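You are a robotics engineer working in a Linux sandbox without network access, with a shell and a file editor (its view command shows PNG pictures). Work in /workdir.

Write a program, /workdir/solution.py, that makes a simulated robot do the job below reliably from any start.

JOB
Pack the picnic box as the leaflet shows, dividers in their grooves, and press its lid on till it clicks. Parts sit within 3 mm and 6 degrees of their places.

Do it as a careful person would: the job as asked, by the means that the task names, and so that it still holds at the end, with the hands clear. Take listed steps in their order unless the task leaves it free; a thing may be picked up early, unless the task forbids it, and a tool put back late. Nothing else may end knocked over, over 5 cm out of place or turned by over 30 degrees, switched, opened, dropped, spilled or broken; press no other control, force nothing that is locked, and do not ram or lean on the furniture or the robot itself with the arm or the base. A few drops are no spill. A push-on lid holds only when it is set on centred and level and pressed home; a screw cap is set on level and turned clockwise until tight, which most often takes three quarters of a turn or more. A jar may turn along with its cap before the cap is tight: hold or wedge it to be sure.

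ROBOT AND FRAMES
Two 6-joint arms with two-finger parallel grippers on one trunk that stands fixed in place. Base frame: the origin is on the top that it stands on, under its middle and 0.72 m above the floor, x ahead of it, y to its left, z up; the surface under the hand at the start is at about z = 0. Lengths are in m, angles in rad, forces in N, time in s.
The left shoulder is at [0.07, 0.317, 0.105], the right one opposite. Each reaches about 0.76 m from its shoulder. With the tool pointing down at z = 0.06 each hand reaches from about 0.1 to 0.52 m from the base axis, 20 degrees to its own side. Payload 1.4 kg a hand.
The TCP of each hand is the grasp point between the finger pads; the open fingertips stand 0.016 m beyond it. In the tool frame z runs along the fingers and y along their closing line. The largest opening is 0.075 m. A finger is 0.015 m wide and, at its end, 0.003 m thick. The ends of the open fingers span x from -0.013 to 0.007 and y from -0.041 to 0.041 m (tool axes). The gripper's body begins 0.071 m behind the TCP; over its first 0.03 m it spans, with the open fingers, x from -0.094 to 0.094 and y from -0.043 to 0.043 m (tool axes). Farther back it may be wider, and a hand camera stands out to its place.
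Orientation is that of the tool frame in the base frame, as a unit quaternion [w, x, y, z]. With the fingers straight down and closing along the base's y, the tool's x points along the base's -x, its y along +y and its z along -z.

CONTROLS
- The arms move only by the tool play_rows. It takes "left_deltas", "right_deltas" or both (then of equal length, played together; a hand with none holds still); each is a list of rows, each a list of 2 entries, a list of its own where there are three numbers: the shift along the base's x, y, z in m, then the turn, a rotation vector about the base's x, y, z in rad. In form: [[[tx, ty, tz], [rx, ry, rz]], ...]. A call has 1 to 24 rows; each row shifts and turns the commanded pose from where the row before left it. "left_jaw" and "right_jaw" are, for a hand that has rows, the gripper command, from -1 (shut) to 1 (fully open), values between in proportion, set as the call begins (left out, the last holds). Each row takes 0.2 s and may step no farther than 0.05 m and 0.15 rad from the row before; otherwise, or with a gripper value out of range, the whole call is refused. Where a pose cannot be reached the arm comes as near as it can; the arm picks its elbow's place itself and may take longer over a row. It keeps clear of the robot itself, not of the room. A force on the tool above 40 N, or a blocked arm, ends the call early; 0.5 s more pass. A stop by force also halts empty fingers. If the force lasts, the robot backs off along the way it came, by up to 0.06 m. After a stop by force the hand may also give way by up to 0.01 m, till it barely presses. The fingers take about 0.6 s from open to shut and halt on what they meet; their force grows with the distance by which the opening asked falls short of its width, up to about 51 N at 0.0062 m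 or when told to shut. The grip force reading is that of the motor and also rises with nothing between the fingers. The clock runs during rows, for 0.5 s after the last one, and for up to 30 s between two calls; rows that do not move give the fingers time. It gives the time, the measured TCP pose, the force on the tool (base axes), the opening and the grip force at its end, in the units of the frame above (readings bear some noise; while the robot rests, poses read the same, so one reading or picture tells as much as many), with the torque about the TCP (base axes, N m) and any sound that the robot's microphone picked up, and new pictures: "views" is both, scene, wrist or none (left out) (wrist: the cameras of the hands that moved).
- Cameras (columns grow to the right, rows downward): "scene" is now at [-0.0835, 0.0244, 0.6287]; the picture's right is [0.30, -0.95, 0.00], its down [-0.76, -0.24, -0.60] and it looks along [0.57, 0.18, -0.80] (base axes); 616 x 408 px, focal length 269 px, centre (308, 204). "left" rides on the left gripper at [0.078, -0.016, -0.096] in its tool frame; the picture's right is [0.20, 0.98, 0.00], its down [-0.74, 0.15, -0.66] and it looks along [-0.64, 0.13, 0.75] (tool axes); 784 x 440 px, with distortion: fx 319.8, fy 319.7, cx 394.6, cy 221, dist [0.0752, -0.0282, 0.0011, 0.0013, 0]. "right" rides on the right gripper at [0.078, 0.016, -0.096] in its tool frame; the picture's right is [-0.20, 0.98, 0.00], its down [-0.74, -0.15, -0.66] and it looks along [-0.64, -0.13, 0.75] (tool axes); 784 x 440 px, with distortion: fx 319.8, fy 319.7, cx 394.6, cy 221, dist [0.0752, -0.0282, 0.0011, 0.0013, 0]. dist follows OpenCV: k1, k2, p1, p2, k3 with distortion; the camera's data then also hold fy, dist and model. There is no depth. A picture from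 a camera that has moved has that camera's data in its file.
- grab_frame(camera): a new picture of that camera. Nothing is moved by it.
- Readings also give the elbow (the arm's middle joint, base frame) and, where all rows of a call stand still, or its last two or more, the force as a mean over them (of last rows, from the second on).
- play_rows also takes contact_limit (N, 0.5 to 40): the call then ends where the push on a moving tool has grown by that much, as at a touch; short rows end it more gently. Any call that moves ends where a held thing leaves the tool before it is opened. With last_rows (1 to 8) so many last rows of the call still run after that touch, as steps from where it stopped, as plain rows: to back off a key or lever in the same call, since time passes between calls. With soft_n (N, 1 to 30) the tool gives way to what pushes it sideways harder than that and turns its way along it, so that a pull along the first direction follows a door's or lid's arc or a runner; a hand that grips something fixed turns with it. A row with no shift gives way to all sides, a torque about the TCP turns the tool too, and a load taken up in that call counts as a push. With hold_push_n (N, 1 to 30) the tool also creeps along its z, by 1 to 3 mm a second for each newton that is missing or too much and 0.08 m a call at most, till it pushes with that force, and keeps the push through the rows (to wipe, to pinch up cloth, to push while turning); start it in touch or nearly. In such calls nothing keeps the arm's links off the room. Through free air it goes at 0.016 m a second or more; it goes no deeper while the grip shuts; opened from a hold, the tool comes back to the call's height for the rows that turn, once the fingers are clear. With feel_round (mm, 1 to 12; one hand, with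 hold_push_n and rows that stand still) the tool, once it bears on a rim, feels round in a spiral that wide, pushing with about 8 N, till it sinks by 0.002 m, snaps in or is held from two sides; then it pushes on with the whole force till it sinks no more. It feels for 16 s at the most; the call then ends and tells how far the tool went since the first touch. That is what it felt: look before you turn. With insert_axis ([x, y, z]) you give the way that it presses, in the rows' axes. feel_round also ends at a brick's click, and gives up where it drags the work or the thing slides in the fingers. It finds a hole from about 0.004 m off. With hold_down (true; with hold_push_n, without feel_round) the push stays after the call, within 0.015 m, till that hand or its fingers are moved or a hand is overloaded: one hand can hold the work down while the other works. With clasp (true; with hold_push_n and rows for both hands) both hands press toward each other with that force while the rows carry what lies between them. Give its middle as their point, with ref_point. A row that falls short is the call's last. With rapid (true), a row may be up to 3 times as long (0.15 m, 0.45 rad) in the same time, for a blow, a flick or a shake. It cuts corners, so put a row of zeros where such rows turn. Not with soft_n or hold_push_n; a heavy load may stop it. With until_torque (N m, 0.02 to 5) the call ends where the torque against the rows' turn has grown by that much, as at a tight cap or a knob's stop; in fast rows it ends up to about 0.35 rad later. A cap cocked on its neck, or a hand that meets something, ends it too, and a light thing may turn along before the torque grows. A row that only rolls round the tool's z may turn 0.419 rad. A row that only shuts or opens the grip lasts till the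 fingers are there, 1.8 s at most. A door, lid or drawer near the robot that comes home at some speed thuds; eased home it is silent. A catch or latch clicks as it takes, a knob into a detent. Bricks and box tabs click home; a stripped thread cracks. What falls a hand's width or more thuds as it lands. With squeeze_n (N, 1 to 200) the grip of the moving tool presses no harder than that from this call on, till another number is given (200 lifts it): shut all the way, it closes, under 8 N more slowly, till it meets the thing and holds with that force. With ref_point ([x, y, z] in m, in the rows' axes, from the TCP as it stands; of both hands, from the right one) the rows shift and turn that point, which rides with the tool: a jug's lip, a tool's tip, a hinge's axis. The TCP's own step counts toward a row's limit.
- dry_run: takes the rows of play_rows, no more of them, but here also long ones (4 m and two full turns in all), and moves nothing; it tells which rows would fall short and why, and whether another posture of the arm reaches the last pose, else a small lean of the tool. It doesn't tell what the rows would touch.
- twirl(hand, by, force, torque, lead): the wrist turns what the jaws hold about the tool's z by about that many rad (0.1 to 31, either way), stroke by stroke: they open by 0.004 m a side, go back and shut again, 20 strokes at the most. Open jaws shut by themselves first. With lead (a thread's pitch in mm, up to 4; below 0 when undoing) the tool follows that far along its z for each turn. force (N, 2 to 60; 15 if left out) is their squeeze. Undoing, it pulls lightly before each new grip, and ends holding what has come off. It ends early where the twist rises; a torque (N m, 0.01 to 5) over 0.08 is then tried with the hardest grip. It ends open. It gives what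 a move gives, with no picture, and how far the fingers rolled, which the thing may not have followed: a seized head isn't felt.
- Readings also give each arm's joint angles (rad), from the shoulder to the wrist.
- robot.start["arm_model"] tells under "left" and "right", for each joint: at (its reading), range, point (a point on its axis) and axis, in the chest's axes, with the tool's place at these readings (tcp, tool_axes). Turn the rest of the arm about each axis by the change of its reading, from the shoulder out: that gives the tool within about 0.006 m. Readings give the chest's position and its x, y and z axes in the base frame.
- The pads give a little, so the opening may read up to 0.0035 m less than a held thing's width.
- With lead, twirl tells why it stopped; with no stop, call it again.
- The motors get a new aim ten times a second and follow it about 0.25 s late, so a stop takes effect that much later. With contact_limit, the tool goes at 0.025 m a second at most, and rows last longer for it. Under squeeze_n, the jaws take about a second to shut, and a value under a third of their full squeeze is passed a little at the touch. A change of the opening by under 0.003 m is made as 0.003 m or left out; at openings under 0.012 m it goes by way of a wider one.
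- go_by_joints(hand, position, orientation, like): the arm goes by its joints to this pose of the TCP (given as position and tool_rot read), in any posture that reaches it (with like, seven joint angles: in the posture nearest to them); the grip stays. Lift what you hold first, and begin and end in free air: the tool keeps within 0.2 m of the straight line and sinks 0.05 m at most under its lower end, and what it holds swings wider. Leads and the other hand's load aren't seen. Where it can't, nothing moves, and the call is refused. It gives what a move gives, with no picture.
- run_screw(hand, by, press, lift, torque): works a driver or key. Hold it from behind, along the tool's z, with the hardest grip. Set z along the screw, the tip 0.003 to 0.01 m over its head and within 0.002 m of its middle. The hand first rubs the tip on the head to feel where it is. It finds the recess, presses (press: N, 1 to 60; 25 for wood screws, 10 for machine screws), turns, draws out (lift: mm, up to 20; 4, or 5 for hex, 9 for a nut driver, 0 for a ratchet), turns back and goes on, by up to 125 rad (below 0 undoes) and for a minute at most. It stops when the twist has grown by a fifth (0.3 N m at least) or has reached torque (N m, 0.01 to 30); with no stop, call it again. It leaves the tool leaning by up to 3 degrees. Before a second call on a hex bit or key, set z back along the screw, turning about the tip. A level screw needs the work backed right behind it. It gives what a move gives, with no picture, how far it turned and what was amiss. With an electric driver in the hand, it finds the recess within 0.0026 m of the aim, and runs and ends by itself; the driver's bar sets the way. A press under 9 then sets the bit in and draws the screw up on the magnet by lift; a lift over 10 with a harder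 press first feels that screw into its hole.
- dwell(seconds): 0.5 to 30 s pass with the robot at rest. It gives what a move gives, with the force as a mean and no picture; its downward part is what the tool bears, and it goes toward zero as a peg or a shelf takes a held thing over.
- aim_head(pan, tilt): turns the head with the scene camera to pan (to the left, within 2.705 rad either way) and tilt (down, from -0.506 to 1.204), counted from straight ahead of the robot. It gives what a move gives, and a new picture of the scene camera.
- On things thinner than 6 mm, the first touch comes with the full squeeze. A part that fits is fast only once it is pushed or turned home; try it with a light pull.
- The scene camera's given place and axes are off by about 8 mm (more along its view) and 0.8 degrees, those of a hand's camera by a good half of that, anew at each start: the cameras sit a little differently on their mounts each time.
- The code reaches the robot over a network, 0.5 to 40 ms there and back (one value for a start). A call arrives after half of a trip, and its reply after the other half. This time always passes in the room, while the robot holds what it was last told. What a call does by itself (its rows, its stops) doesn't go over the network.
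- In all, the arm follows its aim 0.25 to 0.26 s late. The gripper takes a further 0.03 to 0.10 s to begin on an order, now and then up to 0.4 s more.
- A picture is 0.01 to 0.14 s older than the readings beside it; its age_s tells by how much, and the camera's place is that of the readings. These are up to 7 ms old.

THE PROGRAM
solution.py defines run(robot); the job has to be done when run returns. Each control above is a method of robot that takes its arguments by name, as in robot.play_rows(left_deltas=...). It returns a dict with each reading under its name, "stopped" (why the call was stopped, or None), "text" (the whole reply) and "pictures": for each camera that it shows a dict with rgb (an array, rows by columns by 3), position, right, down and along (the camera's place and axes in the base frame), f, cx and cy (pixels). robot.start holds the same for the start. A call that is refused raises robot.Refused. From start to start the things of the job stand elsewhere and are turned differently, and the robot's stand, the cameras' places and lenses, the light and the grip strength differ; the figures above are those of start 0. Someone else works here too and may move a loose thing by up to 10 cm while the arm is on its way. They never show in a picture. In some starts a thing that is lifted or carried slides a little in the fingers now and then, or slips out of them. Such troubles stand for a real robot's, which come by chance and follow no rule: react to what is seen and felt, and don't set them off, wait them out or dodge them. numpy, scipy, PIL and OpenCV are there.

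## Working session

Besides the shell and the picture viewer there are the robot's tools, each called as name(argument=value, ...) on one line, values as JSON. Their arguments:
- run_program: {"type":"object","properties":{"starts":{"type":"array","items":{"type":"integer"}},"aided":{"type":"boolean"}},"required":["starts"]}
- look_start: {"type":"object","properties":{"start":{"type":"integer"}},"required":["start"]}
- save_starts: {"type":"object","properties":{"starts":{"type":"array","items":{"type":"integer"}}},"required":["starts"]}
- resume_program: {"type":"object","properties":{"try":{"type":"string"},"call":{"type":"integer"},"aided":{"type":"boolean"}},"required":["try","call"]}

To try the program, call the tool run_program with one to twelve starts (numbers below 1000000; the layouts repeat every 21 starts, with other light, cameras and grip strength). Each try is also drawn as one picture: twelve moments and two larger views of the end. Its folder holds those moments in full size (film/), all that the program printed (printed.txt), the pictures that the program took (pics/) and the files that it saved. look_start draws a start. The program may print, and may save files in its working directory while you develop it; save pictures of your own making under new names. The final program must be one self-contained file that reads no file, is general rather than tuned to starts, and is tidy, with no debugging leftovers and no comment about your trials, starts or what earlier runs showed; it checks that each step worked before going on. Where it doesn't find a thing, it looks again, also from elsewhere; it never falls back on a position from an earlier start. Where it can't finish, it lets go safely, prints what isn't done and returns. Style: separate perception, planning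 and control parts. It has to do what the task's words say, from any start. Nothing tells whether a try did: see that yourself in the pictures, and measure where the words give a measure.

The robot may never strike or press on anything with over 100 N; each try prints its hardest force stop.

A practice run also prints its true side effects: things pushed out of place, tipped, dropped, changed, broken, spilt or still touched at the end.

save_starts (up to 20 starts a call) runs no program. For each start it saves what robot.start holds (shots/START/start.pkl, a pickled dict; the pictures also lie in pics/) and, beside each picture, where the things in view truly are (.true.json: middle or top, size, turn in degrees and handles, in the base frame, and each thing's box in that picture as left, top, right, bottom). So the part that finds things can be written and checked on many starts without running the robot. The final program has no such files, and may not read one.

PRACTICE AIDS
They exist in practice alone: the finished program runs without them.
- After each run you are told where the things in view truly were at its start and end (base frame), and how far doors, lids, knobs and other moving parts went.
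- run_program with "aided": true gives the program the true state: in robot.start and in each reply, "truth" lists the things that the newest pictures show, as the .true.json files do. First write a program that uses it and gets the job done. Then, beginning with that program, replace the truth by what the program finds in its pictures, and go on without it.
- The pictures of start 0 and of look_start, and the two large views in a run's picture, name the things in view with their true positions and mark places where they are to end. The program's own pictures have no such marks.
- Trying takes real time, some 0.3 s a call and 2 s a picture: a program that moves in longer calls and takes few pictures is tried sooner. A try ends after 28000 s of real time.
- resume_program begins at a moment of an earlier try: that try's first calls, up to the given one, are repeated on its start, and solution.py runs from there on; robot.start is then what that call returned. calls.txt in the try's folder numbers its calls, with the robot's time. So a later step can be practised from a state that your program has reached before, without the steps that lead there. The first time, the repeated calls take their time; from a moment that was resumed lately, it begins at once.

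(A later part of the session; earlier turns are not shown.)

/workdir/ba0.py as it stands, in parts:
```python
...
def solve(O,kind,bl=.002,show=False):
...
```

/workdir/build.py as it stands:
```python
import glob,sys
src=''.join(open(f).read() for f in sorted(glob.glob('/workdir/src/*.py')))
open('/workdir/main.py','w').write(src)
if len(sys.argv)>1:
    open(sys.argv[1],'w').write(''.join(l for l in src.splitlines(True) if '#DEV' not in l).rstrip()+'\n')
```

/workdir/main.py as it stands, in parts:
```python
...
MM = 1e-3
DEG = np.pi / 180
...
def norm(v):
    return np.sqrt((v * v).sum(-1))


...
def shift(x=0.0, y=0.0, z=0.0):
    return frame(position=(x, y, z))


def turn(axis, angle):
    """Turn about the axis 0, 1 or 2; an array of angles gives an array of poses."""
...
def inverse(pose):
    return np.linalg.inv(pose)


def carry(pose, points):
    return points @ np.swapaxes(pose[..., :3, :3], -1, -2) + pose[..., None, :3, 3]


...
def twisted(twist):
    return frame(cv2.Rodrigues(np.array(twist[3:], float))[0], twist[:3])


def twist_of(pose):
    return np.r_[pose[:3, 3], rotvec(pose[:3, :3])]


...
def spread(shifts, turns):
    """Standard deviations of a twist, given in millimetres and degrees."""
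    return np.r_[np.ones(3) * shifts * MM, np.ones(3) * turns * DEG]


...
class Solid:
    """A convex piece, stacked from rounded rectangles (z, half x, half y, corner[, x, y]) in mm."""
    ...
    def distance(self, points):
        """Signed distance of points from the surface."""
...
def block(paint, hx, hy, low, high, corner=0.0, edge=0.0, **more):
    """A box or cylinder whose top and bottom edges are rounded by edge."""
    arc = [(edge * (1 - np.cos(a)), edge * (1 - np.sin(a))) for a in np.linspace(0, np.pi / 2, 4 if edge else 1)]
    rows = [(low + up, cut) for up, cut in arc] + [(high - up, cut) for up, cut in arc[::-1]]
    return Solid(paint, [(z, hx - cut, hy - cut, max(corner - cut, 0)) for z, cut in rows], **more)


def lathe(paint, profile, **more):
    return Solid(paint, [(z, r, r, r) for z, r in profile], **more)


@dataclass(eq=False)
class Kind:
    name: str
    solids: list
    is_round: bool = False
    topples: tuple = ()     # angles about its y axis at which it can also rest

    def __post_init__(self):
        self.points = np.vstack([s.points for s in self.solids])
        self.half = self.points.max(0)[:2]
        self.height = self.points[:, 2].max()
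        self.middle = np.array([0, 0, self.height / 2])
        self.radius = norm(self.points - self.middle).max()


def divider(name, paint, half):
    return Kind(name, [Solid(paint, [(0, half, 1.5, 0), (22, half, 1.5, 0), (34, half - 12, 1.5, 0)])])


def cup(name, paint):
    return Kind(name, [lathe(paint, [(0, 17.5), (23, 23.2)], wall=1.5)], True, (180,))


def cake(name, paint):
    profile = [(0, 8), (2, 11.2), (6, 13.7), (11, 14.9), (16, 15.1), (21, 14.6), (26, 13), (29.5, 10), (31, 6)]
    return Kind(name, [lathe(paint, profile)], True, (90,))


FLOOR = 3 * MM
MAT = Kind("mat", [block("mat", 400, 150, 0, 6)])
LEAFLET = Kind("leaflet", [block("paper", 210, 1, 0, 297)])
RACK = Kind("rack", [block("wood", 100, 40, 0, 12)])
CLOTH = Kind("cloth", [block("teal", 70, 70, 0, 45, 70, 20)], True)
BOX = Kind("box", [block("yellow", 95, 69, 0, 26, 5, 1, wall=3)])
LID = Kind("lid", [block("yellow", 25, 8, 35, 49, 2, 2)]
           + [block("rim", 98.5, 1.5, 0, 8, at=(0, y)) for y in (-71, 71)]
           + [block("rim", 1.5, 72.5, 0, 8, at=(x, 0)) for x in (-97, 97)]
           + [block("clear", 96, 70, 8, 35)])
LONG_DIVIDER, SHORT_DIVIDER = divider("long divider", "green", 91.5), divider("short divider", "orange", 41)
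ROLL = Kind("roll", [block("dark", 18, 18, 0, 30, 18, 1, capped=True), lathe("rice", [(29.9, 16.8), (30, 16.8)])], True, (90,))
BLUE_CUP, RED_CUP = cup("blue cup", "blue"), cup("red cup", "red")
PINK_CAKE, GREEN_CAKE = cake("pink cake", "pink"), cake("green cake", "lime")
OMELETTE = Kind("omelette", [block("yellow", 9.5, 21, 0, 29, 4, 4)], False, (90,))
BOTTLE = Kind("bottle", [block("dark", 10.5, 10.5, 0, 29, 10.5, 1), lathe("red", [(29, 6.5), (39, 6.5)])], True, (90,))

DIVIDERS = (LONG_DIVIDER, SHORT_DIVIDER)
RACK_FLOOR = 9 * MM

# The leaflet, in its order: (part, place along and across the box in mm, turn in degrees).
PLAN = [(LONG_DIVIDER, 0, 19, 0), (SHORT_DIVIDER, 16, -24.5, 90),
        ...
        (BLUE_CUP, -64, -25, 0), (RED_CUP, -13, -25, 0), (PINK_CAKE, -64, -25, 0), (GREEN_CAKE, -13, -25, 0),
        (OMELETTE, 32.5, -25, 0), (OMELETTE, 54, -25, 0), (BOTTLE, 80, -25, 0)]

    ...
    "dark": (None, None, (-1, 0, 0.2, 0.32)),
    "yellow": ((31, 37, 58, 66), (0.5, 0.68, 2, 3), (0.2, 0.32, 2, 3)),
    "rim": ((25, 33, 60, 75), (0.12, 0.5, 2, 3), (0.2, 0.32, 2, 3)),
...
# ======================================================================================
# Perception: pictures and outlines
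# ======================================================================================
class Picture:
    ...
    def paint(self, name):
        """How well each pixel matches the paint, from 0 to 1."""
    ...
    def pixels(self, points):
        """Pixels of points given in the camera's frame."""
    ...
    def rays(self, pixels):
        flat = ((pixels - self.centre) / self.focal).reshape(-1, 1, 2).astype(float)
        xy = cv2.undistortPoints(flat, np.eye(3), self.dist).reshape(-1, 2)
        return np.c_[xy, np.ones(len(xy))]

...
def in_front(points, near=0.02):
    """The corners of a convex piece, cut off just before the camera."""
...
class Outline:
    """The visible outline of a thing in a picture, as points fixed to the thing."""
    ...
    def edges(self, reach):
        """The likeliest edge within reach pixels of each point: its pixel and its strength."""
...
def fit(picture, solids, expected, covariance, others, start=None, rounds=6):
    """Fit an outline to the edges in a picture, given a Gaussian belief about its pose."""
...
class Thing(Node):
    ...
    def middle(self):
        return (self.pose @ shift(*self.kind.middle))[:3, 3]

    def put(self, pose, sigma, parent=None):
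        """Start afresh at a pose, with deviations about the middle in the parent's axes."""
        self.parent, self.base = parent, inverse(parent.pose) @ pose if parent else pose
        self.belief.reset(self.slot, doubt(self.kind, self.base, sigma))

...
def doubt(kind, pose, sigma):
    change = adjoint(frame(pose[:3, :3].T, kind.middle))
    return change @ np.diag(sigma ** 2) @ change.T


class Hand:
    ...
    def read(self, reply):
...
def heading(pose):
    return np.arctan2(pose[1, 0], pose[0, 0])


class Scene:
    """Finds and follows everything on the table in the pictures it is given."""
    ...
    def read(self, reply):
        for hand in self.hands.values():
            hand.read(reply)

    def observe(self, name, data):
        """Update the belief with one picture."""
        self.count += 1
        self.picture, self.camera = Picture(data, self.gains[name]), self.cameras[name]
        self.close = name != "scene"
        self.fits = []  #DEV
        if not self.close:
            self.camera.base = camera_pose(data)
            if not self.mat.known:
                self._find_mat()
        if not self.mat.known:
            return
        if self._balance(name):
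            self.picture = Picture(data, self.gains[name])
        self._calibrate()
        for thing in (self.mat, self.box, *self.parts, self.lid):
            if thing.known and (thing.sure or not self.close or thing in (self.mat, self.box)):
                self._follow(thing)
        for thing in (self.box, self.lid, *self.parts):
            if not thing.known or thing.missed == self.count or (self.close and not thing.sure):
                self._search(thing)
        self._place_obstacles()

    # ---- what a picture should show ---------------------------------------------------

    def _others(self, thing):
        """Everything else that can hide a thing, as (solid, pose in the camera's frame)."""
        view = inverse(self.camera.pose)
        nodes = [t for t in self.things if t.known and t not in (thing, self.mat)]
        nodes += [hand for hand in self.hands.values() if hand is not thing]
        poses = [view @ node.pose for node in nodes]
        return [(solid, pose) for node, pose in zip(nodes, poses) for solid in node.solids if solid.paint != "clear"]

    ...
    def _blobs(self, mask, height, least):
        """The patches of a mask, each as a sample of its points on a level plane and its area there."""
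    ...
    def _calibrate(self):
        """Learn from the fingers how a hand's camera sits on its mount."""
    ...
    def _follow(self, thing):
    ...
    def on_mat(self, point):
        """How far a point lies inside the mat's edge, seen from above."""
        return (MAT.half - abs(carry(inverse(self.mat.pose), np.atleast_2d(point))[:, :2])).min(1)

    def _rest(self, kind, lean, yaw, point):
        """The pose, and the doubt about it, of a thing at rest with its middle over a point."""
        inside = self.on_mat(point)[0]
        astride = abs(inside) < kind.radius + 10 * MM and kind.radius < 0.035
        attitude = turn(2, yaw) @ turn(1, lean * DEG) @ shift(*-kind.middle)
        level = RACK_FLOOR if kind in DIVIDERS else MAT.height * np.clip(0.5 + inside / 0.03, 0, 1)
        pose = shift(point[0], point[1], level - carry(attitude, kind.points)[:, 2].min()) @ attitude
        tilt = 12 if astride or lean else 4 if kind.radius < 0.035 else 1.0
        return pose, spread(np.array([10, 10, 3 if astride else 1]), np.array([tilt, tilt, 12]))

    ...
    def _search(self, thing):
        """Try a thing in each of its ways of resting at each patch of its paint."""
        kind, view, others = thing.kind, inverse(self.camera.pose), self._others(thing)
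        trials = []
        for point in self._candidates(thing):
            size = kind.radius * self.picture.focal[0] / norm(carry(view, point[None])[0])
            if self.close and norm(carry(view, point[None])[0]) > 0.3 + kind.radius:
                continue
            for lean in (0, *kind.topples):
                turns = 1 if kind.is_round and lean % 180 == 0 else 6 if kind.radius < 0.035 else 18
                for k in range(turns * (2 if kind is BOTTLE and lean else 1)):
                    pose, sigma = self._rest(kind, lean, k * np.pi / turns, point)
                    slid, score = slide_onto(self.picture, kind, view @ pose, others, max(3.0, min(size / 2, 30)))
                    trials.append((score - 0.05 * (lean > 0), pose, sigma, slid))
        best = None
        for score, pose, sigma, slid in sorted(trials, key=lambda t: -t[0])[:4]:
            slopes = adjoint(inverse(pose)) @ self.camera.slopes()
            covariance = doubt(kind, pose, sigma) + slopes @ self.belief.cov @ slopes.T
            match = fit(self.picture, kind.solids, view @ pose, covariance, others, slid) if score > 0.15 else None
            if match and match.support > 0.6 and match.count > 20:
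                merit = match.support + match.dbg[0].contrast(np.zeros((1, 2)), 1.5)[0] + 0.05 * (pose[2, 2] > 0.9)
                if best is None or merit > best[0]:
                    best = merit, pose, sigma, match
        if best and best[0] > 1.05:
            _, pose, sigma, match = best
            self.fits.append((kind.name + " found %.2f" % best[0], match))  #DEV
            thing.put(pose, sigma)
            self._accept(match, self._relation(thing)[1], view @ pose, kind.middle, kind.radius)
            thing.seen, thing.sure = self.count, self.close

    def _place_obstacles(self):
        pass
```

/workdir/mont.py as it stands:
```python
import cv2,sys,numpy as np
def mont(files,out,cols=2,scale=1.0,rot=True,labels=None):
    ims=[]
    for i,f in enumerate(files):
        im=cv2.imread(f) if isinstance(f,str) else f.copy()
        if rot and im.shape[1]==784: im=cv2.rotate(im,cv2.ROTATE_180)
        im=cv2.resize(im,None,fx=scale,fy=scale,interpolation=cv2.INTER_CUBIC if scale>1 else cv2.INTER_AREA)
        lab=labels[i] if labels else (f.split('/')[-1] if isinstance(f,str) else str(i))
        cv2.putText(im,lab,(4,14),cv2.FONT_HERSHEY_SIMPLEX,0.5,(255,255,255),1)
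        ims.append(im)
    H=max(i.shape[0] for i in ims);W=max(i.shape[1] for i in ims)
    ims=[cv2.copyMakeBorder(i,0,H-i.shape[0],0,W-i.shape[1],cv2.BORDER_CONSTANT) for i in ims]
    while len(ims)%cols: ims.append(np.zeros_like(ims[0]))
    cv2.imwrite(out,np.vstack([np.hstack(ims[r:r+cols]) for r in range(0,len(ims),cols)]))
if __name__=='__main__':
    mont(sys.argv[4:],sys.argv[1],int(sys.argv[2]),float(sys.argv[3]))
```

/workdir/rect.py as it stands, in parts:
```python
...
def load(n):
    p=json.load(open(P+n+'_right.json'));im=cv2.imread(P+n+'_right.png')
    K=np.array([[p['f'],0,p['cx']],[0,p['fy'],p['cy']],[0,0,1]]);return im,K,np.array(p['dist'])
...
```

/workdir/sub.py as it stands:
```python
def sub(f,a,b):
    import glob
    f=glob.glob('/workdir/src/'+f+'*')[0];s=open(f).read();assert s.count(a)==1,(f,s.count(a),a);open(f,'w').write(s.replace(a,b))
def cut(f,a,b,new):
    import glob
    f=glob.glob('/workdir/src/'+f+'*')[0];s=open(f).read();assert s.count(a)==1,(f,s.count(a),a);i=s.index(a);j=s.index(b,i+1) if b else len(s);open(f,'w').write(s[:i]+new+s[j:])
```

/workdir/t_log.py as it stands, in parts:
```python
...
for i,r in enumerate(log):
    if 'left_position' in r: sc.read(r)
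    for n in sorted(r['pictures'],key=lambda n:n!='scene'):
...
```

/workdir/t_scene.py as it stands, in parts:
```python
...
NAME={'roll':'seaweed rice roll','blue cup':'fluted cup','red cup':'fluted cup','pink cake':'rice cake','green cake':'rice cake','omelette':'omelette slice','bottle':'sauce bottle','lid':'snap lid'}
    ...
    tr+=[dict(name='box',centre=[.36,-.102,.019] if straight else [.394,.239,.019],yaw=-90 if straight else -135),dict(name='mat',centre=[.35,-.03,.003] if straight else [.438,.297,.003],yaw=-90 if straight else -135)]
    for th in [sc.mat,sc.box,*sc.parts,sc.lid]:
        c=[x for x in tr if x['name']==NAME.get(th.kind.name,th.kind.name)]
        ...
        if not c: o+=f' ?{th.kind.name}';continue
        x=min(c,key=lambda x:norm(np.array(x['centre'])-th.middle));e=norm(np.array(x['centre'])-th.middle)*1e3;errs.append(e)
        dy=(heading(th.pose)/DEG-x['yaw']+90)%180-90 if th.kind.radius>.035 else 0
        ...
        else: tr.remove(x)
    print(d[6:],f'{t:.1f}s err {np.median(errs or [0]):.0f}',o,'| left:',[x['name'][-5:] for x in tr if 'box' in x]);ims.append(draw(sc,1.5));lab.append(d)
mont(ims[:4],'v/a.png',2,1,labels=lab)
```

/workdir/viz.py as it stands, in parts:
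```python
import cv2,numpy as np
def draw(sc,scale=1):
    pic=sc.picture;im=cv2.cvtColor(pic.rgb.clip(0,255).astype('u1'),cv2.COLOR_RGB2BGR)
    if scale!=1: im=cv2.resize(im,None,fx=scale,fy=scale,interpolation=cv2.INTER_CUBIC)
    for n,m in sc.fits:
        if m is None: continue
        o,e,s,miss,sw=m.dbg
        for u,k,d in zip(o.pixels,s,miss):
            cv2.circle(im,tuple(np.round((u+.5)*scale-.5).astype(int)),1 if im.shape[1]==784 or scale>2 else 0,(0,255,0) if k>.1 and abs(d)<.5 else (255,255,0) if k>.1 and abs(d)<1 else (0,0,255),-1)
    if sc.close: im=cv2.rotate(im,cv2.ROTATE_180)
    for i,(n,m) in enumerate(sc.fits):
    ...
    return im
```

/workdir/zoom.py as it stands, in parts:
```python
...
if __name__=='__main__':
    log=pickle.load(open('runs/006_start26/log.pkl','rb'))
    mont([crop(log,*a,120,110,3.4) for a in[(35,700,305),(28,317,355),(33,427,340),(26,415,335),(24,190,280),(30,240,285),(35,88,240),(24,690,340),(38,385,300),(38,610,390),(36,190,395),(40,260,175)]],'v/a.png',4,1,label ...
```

View /workdir/v/a.png

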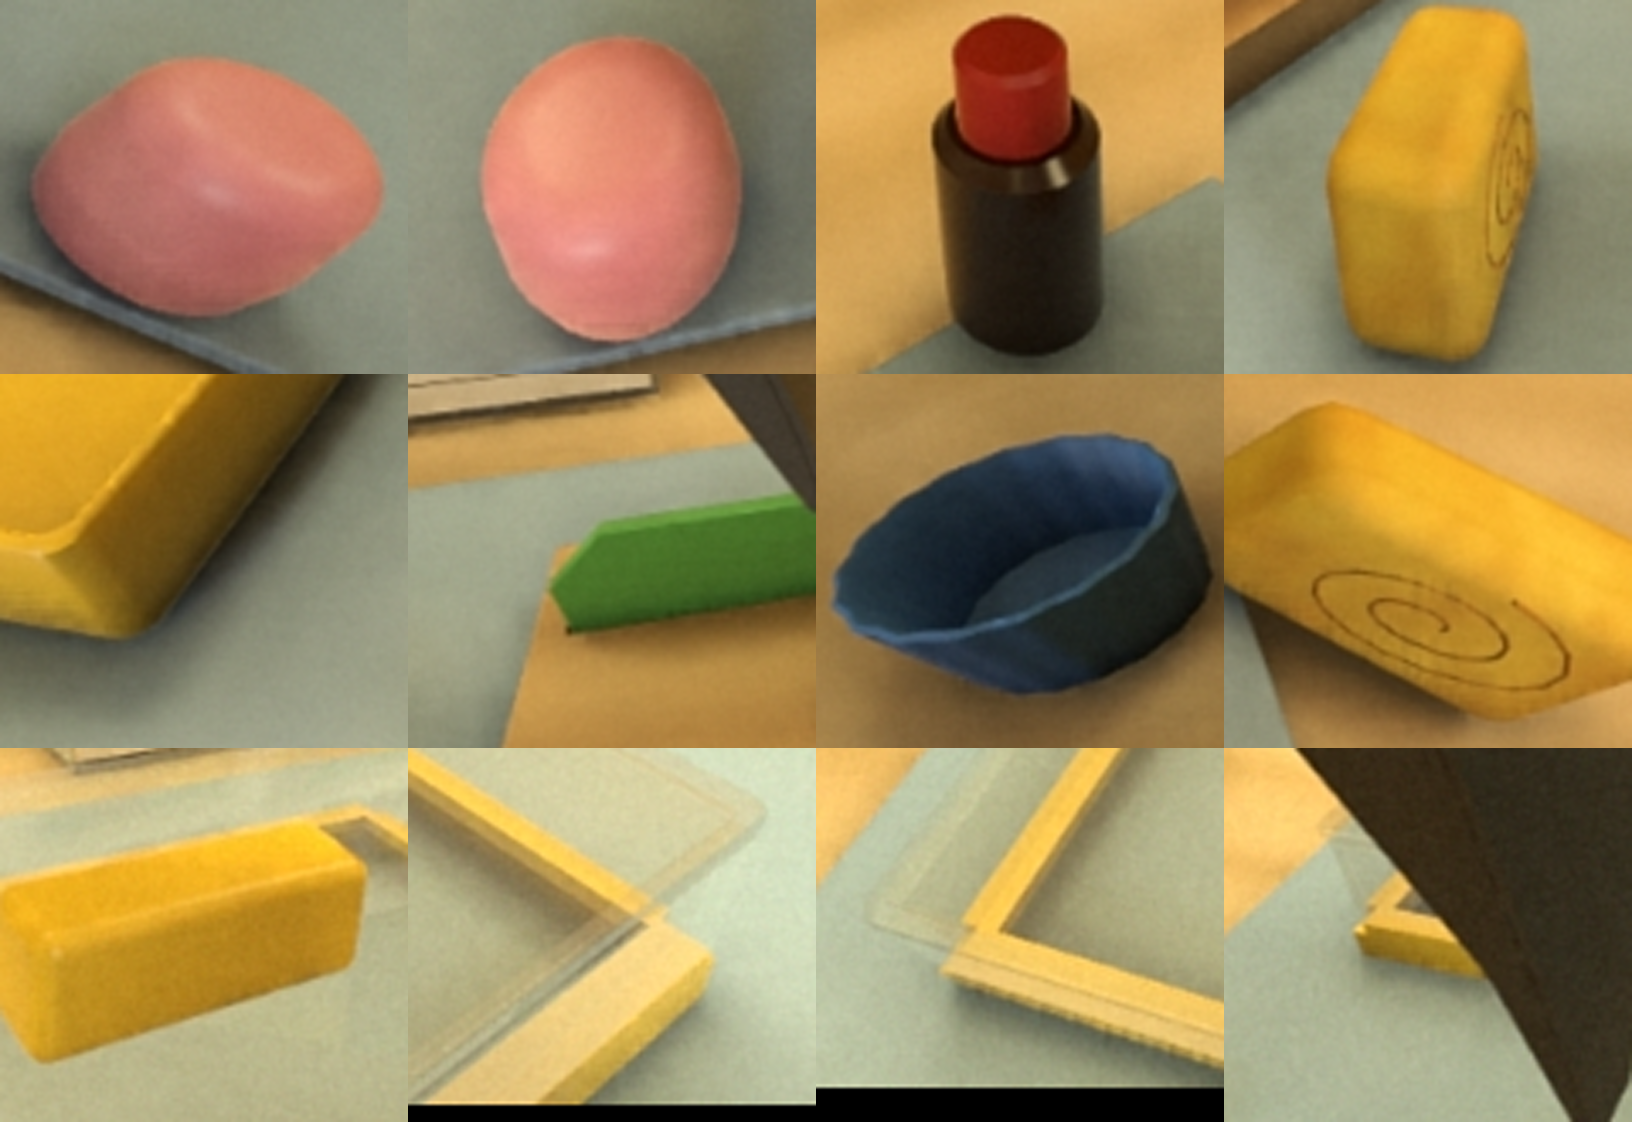

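```bash
cd /workdir && cat > tune.py <<'E'
from main import *
import main,pickle,sys,copy
from mont import mont
from scipy.optimize import least_squares
np.set_printoptions(linewidth=200,suppress=True,precision=2)
def lidk(p):
    hx,hy,hz,he,sx,sy,st,sh,fw,fz,ft,ex,ey=p
    S=[block('yellow',hx,hy,hz,49,he,he)]
    prof=[(0,0,st),(fz,0,fw),(sh,0,fw),(ft,st,fw)]
    for s in(-1,1):
        S.append(Solid('rim',[(z,sx-ex,(b-a)/2,0,0,s*(sy-(a+b)/2)) for z,a,b in prof]))
        S.append(Solid('rim',[(z,(b-a)/2,sy-ey,0,s*(sx-(a+b)/2),0) for z,a,b in prof]))
    return S
SH={'cake':(lambda p,c:[lathe(c,list(zip([0,.6,2,5,12,20,25,28,30,31],p)))],[12,13.5,14.5,15,15,15,14.3,12.6,9.5,4],1.5),
 'bottle':(lambda p,c:[lathe('dark',[(0,p[0]-p[6]),(p[6],p[0]),(p[1],p[0]),(p[2],p[3])]),lathe('red',[(p[2],p[4]),(39-p[5],p[4]),(39,p[4]-p[5])])],[10.5,26,29,8,7,.7,.8],2),
 'omelette':(lambda p,c:[block('yellow',p[0],p[1],0,p[2],p[3],p[4])],[9.5,21,29,4,4],1),
 'cup':(lambda p,c:[lathe(c,[(0,p[0]),(p[2],p[1])],wall=1.5)],[17.5,23.2,23],1.5),
 'roll':(lambda p,c:[block('dark',p[0],p[0],0,30,p[0],p[1],capped=True),lathe('rice',[(p[3]-.1,p[2]),(p[3],p[2])])],[18,1,16.8,30],.7),
 'box':(lambda p,c:[Solid('yellow',[(0,p[0]-p[4],p[1]-p[4],max(p[3]-p[4],.1)),(p[5],p[0],p[1],p[3]),(p[2]-p[6],p[0],p[1],p[3]),(p[2],p[0]-p[6],p[1]-p[6],p[3]-p[6])],wall=3)],[95,69,26,5,1,1,.6],1),
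 'lid':(lambda p,c:lidk(p),[25,8,33,2,98.5,72.5,3,7,6.5,6,8,1.5,1.5],2),
 'divider':(lambda p,c:[Solid(c,[(0,h,p[1],0),(34-p[2],h,p[1],0),(34,h-p[3],p[1],0)]) for h in[(91.5 if c=='green' else 41)+p[0]]],[0,1.5,11,11],1)}
def tune(name,views,out=None,p0=None,fixed=()):
    f,p,sg=SH[name];p=np.array(p if p0 is None else p0,float);p0=p.copy()
    sg=np.ones(len(p))*sg;sg[list(fixed)]=1e-3
    for it in range(4):
        data=[];ims=[]
        for v in views:
            S=f(p,v['c']);m=fit(v['pic'],S,v['pose'],v['cov'],v['others'],v.get('start'))
            if m is None or m.support<.3: continue
            o=Outline(v['pic'],S,m.pose,v['others'],2.);e,s=o.edges(np.full(len(o),5. if it<2 else 3.));v['start']=m.pose
            idx=np.array([np.abs(x.distance(o.points) if not x.wall else (o.points@x.planes[:,:3].T+x.planes[:,3]).max(1))+(o.paints!=x.paint) for x in S]).argmin(0)
            k=s>.2;data.append((v,m.pose,v['pic'].rays(e[k])[:,:2],idx[k],s[k]))
            im=cv2.cvtColor(v['pic'].rgb.clip(0,255).astype('u1'),cv2.COLOR_RGB2BGR);lo=np.maximum(o.pixels.min(0)-8,0).astype(int);hi=(o.pixels.max(0)+8).astype(int);z=380/max(hi-lo)
            im=cv2.resize(im[lo[1]:hi[1],lo[0]:hi[0]],None,fx=z,fy=z,interpolation=cv2.INTER_CUBIC);d=abs(((e-o.pixels)*o.normals).sum(1))
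            for u,a,b in zip(o.pixels,d,s): cv2.circle(im,tuple(((u-lo+.5)*z).astype(int)),1,(0,255,0) if a<.5 and b>.1 else (255,255,0) if a<1 and b>.1 else (0,0,255),-1)
            ims.append(cv2.rotate(im,cv2.ROTATE_180))
        def res(S,pose,xy,idx):
            r=np.zeros(len(xy))
            for j in set(idx):
                c=in_front(carry(pose,S[j].points));h=cv2.convexHull((c[:,:2]/c[:,2:]).astype('f4'),returnPoints=False).ravel();h=(c[:,:2]/c[:,2:])[h];t=np.roll(h,-1,0)-h;n=t[:,::-1]*(1,-1)/norm(t)[:,None].clip(1e-12)
                r[idx==j]=((xy[idx==j,None]-h)*n).sum(-1).max(1)*320
            return r
        H=np.diag(1/sg**2);g=-(p-p0)/sg**2;allr=[];cache={}
        for v,pose,xy,idx,s in data:
            if v['c'] not in cache: cache[v['c']]=[f(p,v['c'])]+[f(p+.05*e,v['c']) for e in np.eye(len(p))]
            Ss=cache[v['c']];r=res(Ss[0],pose,xy,idx);allr.append(r)
            Jm=np.array([(res(Ss[0],pose@twisted(e*1e-5),xy,idx)-r)/1e-5 for e in np.eye(6)]+[(res(S,pose,xy,idx)-r)/.05 for S in Ss[1:]]).T
            W=s/(1+(r/(1. if it<2 else .5))**2)/.7**2;A=Jm.T@(Jm*W[:,None]);b=-Jm.T@(W*r);Pi=np.linalg.inv(v['cov']);A[:6,:6]+=Pi;b[:6]-=Pi@twist_of(inverse(v['pose'])@pose)
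            K=A[6:,:6]@np.linalg.inv(A[:6,:6]);H+=A[6:,6:]-K@A[:6,6:];g+=b[6:]-K@b[:6]
        p=p+np.linalg.solve(H,g);r=np.concatenate(allr)
    print(name,len(data),'med %.2f in %.2f'%(np.median(abs(r)),np.mean(abs(r)<.7)),p,'sd',np.sqrt(np.diag(np.linalg.inv(H))))
    return ims
if __name__=='__main__':
    log=pickle.load(open('runs/006_start26/log.pkl','rb'));sc=Scene(log[0]);V={k:[] for k in SH}
    TR=[(ROLL,-385,-129,6,0),(ROLL,-240,-95,6,0),(ROLL,-36,-209,0,0),(LONG_DIVIDER,295,95,9,0),(SHORT_DIVIDER,295,55,9,0),(BOTTLE,364,148,6,0),(BLUE_CUP,-103,-258,0,0),(RED_CUP,84,-245,0,0),(PINK_CAKE,202,-136,6,0),(GREEN_CAKE,274,-131,6,0),(OMELETTE,279,-19,6,111),(LID,-270,35,6,0),(BOX,72,10,6,0)]
    for i,r in enumerate(log):
        if 'left_position' in r: sc.read(r)
        for n in sorted(r['pictures'],key=lambda n:n!='scene'):
            sc.observe(n,r['pictures'][n])
            if i==0 and n=='scene': sc.rack.put(sc.mat.pose@shift(.295,.075,.006),spread(1,1),sc.mat)
            if i<11 or i in(19,21): continue
            for k,u,v,z,yaw in TR:
                P=inverse(sc.camera.pose)@sc.mat.pose@shift(u*MM,v*MM,z*MM)@turn(2,yaw*DEG);d=norm(P[:3,3])
                th=min([t for t in sc.things if t.kind is k and t.known],key=lambda t:norm(t.middle-(sc.camera.pose@P)[:3,3]))
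                if d<.2+k.radius and P[2,3]>0.03: V[k.name.split()[-1]].append(dict(pic=sc.picture,pose=P,c=k.solids[0].paint,cov=doubt(k,np.eye(4),spread(1.,.4)),others=sc._others(th)))
    ims=[]
    for k in sys.argv[1:] or SH: ims+=tune(k,V[k])[-2:]
    mont(ims,'v/a.png',4,1,rot=False)
E
python3 tune.py
```

```text
Traceback (most recent call last):
  File "/workdir/tune.py", line 64, in <module>
    th=min([t for t in sc.things if t.kind is k and t.known],key=lambda t:norm(t.middle-(sc.camera.pose@P)[:3,3]))
ValueError: min() iterable argument is empty
```

```bash
cd /workdir && sed -i 's/(sc.camera.pose@P)\[:3,3\]))$/(sc.camera.pose@P)[:3,3]),default=None)/' tune.py && python3 tune.py
```

```text
cake 6 med 0.20 in 0.95 [12.   13.19 13.65 14.22 15.01 14.42 14.   12.65 10.27  4.  ] sd [1.5  0.1  0.08 0.07 0.06 0.05 0.05 0.08 0.14 1.5 ]
bottle 1 med 0.15 in 0.95 [10.21 25.87 28.03  8.    6.87  0.95  1.21] sd [0.11 0.63 0.49 2.   0.09 0.56 0.61]
omelette 6 med 0.12 in 0.93 [ 9.54 21.09 28.35  5.19  4.72] sd [0.05 0.07 0.32 0.17 0.28]
cup 2 med 0.47 in 0.73 [18.37 23.79 21.47] sd [0.46 0.17 0.87]
roll 3 med 0.13 in 0.97 [17.83  0.27 16.91 29.77] sd [0.07 0.48 0.09 0.32]
box 14 med 0.07 in 0.95 [94.39 69.11 25.53  5.05  0.66  1.44 -0.04] sd [0.25 0.19 0.43 0.24 0.25 0.72 0.47]
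lid 6 med 0.22 in 0.83 [25.12  8.   30.79  3.3  99.65 73.16  1.07  8.36  5.98  6.12  9.06  2.65  2.02] sd [0.07 0.06 0.11 0.15 0.23 0.18 0.18 0.19 0.05 0.23 0.05 0.3  0.41]
divider 15 med 0.10 in 0.97 [-0.17  1.38 13.04 11.75] sd [0.12 0.05 0.1  0.09]
```

View /workdir/v/a.png

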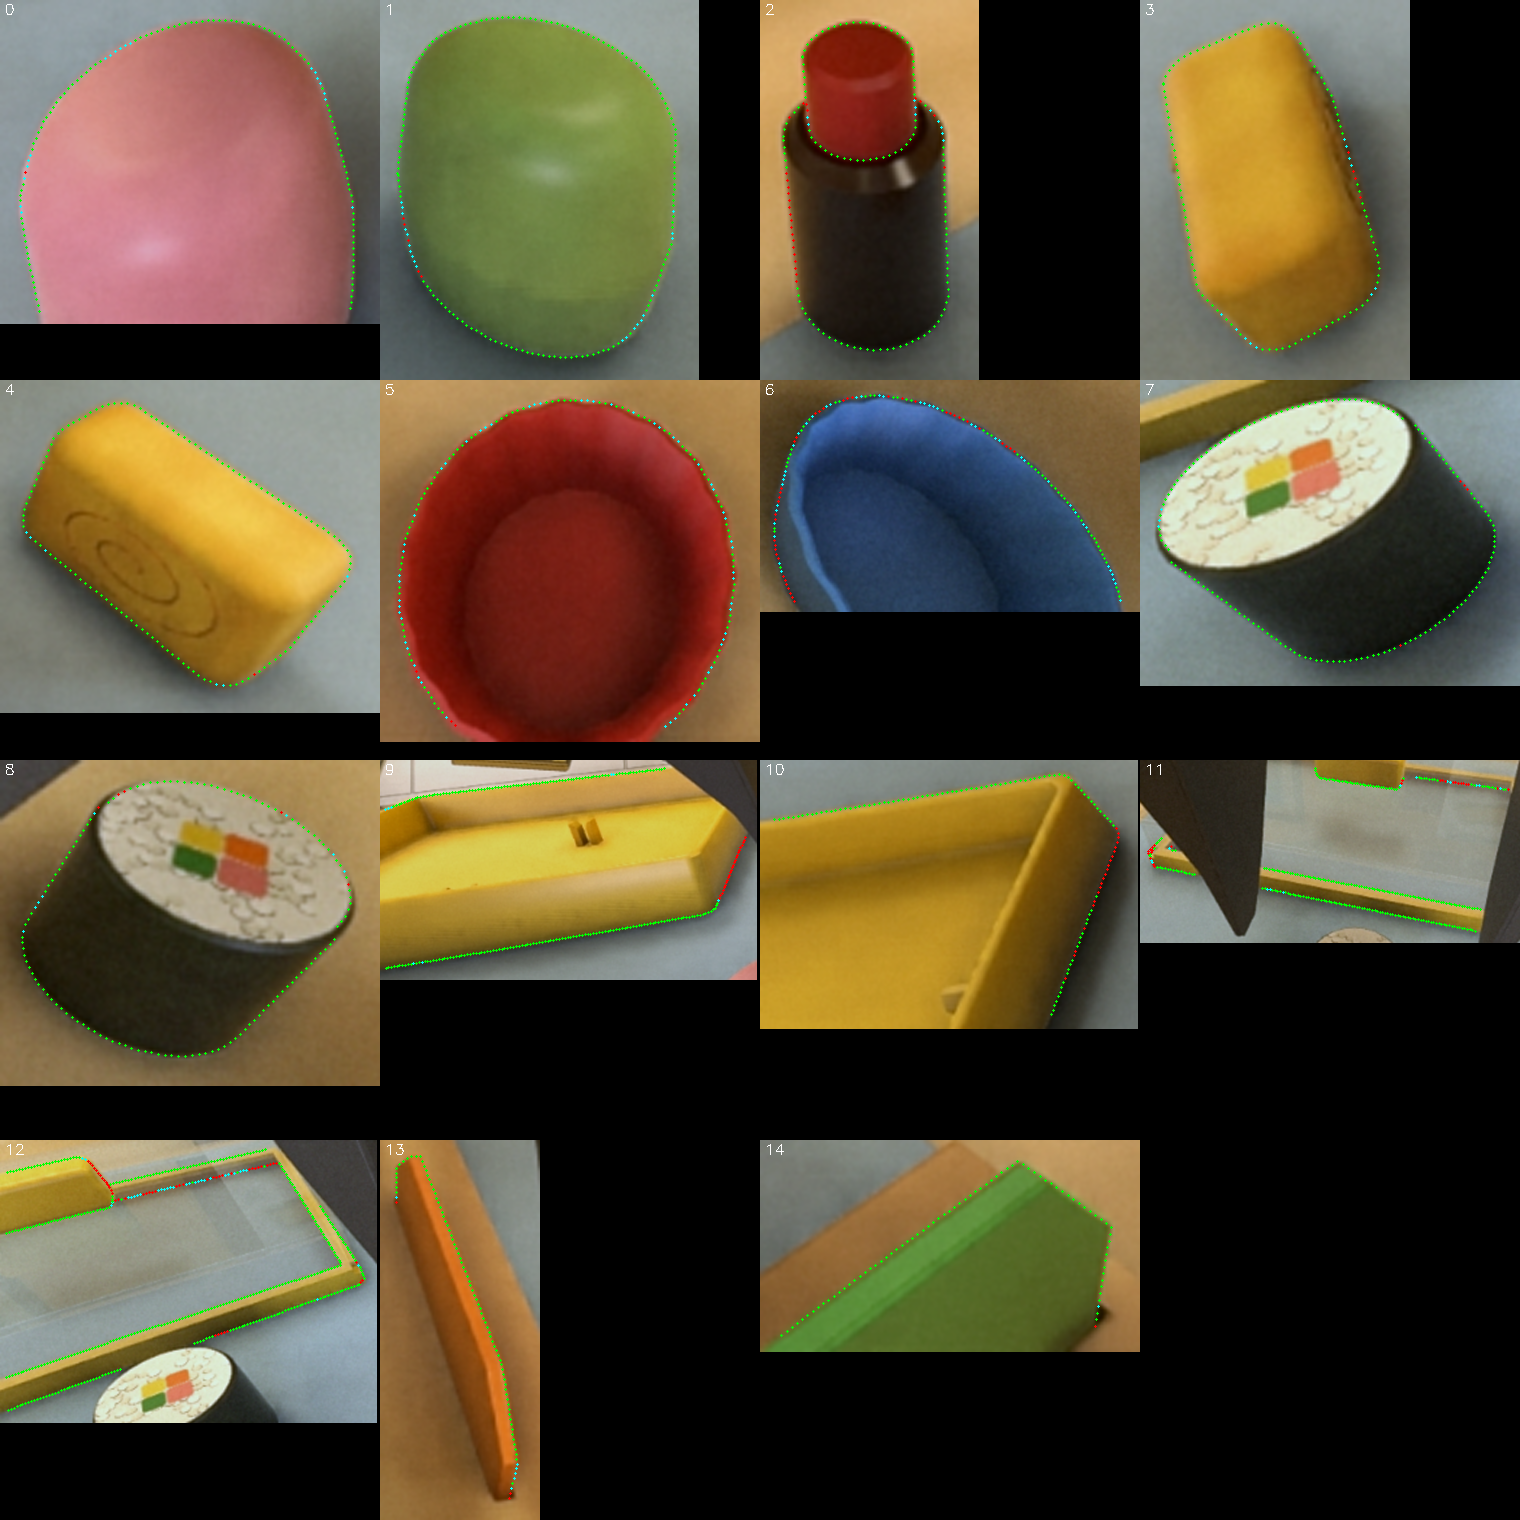

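```bash
cd /workdir && python3 - <<'E'
from sub import *
cut('b','@dataclass(eq=False)\nclass Kind','DIVIDERS =','''@dataclass(eq=False)
class Kind:
    """A sort of thing. Its origin is the middle of its foot; a flat one is held across its y axis."""
    name: str
    solids: list
    is_round: bool = False
    topples: tuple = ()     # angles about its y axis at which it can also rest
    bites: tuple = ()       # heights in mm at which the pads may take it, the best first
    squeeze: float = 4.0    # grip force in N

    def __post_init__(self):
        self.points = np.vstack([s.points for s in self.solids])
        self.half = self.points.max(0)[:2]
        self.height = self.points[:, 2].max()
        self.middle = np.array([0, 0, self.height / 2])
        self.radius = norm(self.points - self.middle).max()
        self.small = self.radius < 35 * MM


def divider(name, paint, half):
    layers = [(0, half, 1.4, 0), (21.2, half, 1.4, 0), (34, half - 11.9, 1.4, 0)]
    return Kind(name, [Solid(paint, layers)], bites=(22, 26), squeeze=40)


def cup(name, paint):
    return Kind(name, [lathe(paint, [(0, 18), (22.3, 23.4)], wall=1.5)], True, bites=(14, 18))


def cake(name, paint):
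    profile = [(0, 12.5), (1, 13.4), (5, 14.3), (12, 14.9), (20, 14.6), (25, 14), (28, 12.6), (30, 10.2), (31, 4)]
    return Kind(name, [lathe(paint, profile)], True, (90,), (17, 22, 24, 26))


def lid_rim():
    """Four bars, each the hull of the skirt that goes over the box and the flange that rests on it."""
    section = [(0, 0, 1.5), (6, 0, 5.6), (8.2, 0, 5.6), (9, 1.2, 5.6)]
    bars = []
    for side in (-1, 1):
        bars.append(Solid("rim", [(z, 96.7, (b - a) / 2, 0, 0, side * (72.7 - (a + b) / 2)) for z, a, b in section]))
        bars.append(Solid("rim", [(z, (b - a) / 2, 70.9, 0, side * (98.9 - (a + b) / 2), 0) for z, a, b in section]))
    return bars


# Pieces painted "plain" hide what lies behind them but are not fitted; "clear" ones are only obstacles.
MAT = Kind("mat", [block("mat", 400, 150, 0, 6)])
LEAFLET = Kind("leaflet", [block("paper", 209, 1, 0, 297)])
RACK = Kind("rack", [block("plain", 102, 42, 0, 12)])
CLOTH = Kind("cloth", [block("clear", 65, 65, 0, 45, 65, 20)], True)
RIBS = [(89.6, 19, 2.4, 4.5), (-89.6, 19, 2.4, 4.5), (16, 12.2, 4.5, 2.8), (16, -63.5, 4.5, 2.5)]
BOX = Kind("box", [block("yellow", 95, 69, 0, 26, 5, 1, wall=3), block("clear", 92, 66, 0, 3)]
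           + [block("clear", hx, hy, 3, 25, at=(x, y)) for x, y, hx, hy in RIBS])
LID = Kind("lid", [block("yellow", 25, 8, 30.8, 49, 3.2, 3.2), *lid_rim(), block("clear", 96, 70, 9, 31)],
           bites=(40, 43), squeeze=45)
LONG_DIVIDER, SHORT_DIVIDER = divider("long divider", "green", 91.5), divider("short divider", "orange", 41)
ROLL = Kind("roll", [block("dark", 17.9, 17.9, 0, 30, 17.9, 0.4, capped=True), lathe("rice", [(29.9, 16.9), (30, 16.9)])],
            True, (90,), (17, 21, 23, 25))
BLUE_CUP, RED_CUP = cup("blue cup", "blue"), cup("red cup", "red")
PINK_CAKE, GREEN_CAKE = cake("pink cake", "pink"), cake("green cake", "lime")
OMELETTE = Kind("omelette", [block("yellow", 9.55, 21.1, 0, 29, 5, 4.8)], False, (90,), (16, 20, 23))
BOTTLE = Kind("bottle", [lathe("dark", [(0, 9.2), (1.1, 10.3), (26, 10.3), (28, 8)]),
                         lathe("red", [(28, 6.9), (38, 6.9), (39, 6)])], True, (90,), (18, 22), 10)
TRUNK = lathe("clear", [(0, 55), (25, 55), (26, 35), (600, 35)])
FOOT = block("clear", 55, 55, 0, 140, 55)
FLOOR, CUP_FLOOR = 3 * MM, 1.5 * MM
''')
sub('b','"yellow": ((31, 37, 58, 66), (0.5, 0.68, 2, 3), (0.2, 0.32, 2, 3))','"yellow": ((31, 37, 58, 66), (0.5, 0.68, 2, 3), (0.12, 0.22, 2, 3))')
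sub('b','''# The leaflet, in its order: (part, place along and across the box in mm, turn in degrees).''','''# The leaflet, in its order: (part, place along and across the box in mm, turn in degrees).''')
sub('b','(OMELETTE, 32.5, -25, 0), (OMELETTE, 54, -25, 0), (BOTTLE, 80, -25, 0)]','(OMELETTE, 32.3, -25, 0), (OMELETTE, 54.2, -25, 0), (BOTTLE, 79.5, -25, 0)]')
sub('d','astride = abs(inside) < kind.radius + 10 * MM and kind.radius < 0.035','astride = kind.small and abs(inside) < kind.radius + 10 * MM')
sub('d','4 if kind.radius < 0.035 else 1.0','4 if kind.small else 1.0')
sub('d','6 if kind.radius < 0.035 else 18','6 if kind.small else 12')
sub('d','range(turns * (2 if kind is BOTTLE and lean else 1))','range(turns * (2 if kind.is_round and lean else 1))')
cut('d','        self._calibrate()\n        for thing in (self.mat','    # ---- what a picture','''        self._calibrate()
        for thing in (self.mat, self.box, *self.parts, self.lid):
            if thing.known and (thing.sure or not self.close or thing in (self.mat, self.box)):
                self._follow(thing)
        if not self.close and not self.leaflet.known:
            self._find_surroundings()
        for thing in (self.box, self.lid, *self.parts):
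            if not thing.known or thing.missed == self.count or (self.close and not thing.sure):
                self._search(thing)
            if thing.kind is SHORT_DIVIDER and not self.rack.sure:
                self._find_rack()

''')
cut('d','    def _place_obstacles',None,'''    def _find_surroundings(self):
        """The leaflet leans behind the mat, and a cloth may lie near it."""
        self.leaflet.put(self.mat.pose @ shift(y=0.18) @ turn(0, -30 * DEG), spread(10, 2), self.mat)
        self._follow(self.leaflet)
        patches = [(area, points.mean(0)) for points, area in self._blobs(self.picture.paint("teal") > 0.5, 0.025, 60)
                   if self.on_mat(points.mean(0))[0] > -0.3]
        if patches:
            self.cloth.put(shift(*max(patches, key=lambda patch: patch[0])[1][:2]), spread(5, 1), self.mat)

    def _find_rack(self):
        """The rack lies under the two dividers while they stand side by side."""
        long, short = self.parts[:2]
        if long.known and short.known and not (long.parent or short.parent) and norm(long.middle - short.middle) < 0.06:
            x, y, _ = (long.middle + short.middle) / 2
            self.rack.put(shift(x, y, MAT.height) @ turn(2, heading(long.pose)), spread(1, 1), self.mat)
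            self.rack.sure = long.sure and short.sure


''')
sub('d','''            thing.put(pose, sigma)
''','''            if kind is BOX and pose[:3, 1] @ self.mat.pose[:3, 1] < 0:
                thing.flipped = True
            thing.put(pose, sigma)
''')
sub('d','''            if kind is BOX and pose[:3, 1] @ self.mat.pose[:3, 1] < 0:
                thing.flipped = True
''','')
sub('d','''                    pose, sigma = self._rest(kind, lean, k * np.pi / turns, point)''','''                    yaw = heading(self.mat.pose) + np.pi * (k - turns // 2) / turns
                    pose, sigma = self._rest(kind, lean, yaw, point)''')
s=open('t_scene.py').read()
s=s.replace("    for th in [sc.mat,","""    if sc.mat.known:
        X=shift(*tr[-1]['centre'][:2])@turn(2,tr[-1]['yaw']*DEG)@inverse(sc.mat.pose);o+=' (%.0f)'%(norm(X[:3,:3]@sc.mat.middle+X[:3,3]-sc.mat.middle)*1e3)
    for th in [sc.mat,""").replace("x=min(c,key=lambda x:norm(np.array(x['centre'])-th.middle));e=norm(np.array(x['centre'])-th.middle)*1e3","mid=carry(X,th.middle[None])[0];x=min(c,key=lambda x:norm(np.array(x['centre'])-mid));e=norm(np.array(x['centre'])-mid)*1e3").replace("e>25","e>10").replace("if 'box' in x]","if 'box' in x and x['name'] in NAME.values()]").replace("{np.median(errs or [0]):.0f}","{np.median(errs or [0]):.1f}")
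open('t_scene.py','w').write(s)
E
python3 build.py && python3 t_scene.py
```

```text
0 5.7s err 2.0  (12) | left: []
1 7.3s err 1.7  (19) !roll(266,0) -pink cake | left: [' roll']
2 4.9s err 2.8  (22) !roll(70,0) !roll(71,0) -lid | left: [' roll', ' roll', 'p lid']
3 8.6s err 1.8  (7) !roll(211,0) !roll(211,0) | left: [' roll', ' roll']
4 6.0s err 1.9  (9) -bottle | left: ['ottle']
5 8.1s err 3.3  (18) -long divider !omelette(15,0) -bottle | left: ['ottle', 'slice']
6 4.6s err 1.8  (14) !roll(463,0) | left: [' roll']
7 4.3s err 2.2  (9) | left: []
8 4.4s err 3.0  (8) -long divider !roll(174,0) !roll(174,0) -pink cake | left: [' roll', ' roll']
9 4.4s err 2.0  (12) | left: []
10 4.7s err 2.7  (10) -green cake !bottle(12,0) | left: ['ottle', ' cake']
11 4.8s err 1.8  (18) | left: []
12 4.2s err 1.7  (11) -long divider !roll(283,0) | left: [' roll']
13 5.9s err 3.3  (1) !roll(70,0) !roll(70,0) !roll(71,0) | left: [' roll', ' roll', ' roll']
14 3.9s err 2.6  (5) -roll | left: []
15 5.4s err 2.5  (4) | left: []
16 3.4s err 2.1  (7) | left: []
17 7.3s err 285.1  (649) !mat(0,-57) -box -long divider !short divider(285,18) -roll -roll -roll -roll -blue cup -red cup -pink cake -green cake -omelette -omelette -bottle !lid(370,0) | left: [' roll', 'ottle', ' roll', ' roll', 'd cup', ' cake', 'd cup', ' cake', 'slice', 'p lid']
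18 8.4s err 2.2  (8) !roll(157,0) | left: [' roll']
19 5.6s err 2.2  (11) -blue cup | left: ['d cup']
20 4.2s err 3.0  (11) !roll(146,0) -blue cup | left: [' roll', 'd cup']
21 4.1s err 3.3  (15) -roll | left: []
22 5.1s err 2.0  (3) -pink cake | left: []
23 4.6s err 2.8  (13) !roll(76,0) !roll(75,0) !roll(75,0) | left: [' roll', ' roll', ' roll']
24 4.3s err 2.0  (10) !roll(207,0) | left: [' roll']
25 3.4s err 3.0  (19) !roll(15,0) -bottle !lid(10,0) | left: ['ottle', ' roll', 'p lid']
26 8.7s err 2.6  (6) !roll(537,0) -omelette -omelette -bottle | left: ['ottle', ' roll', 'slice', 'slice']
27 8.4s err 1.8  (3) !roll(182,0) !roll(182,0) | left: [' roll', ' roll']
28 7.2s err 2.6  (5) | left: []
29 4.9s err 2.4  (14) !roll(208,0) -pink cake | left: [' roll']
30 5.4s err 2.1  (15) | left: []
31 6.5s err 1.8  (8) -roll -green cake | left: [' roll', ' cake']
32 6.3s err 1.9  (2) | left: []
33 6.1s err 1.9  (11) !roll(282,0) | left: [' roll']
38 7.6s err 0.9  (7) -long divider -roll -omelette -omelette | left: ['slice']
42 5.9s err 2.2  (13) | left: []
47 5.4s err 1.3  (17) -long divider -roll !omelette(13,0) -bottle | left: ['ottle', ' roll', 'slice']
52 4.5s err 3.4  (17) -long divider -green cake | left: []
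59 3.7s err 1.0  (13) -roll -omelette | left: []
63 4.2s err 1.9  (18) -long divider !roll(135,0) !roll(135,0) | left: [' roll', ' roll']
```

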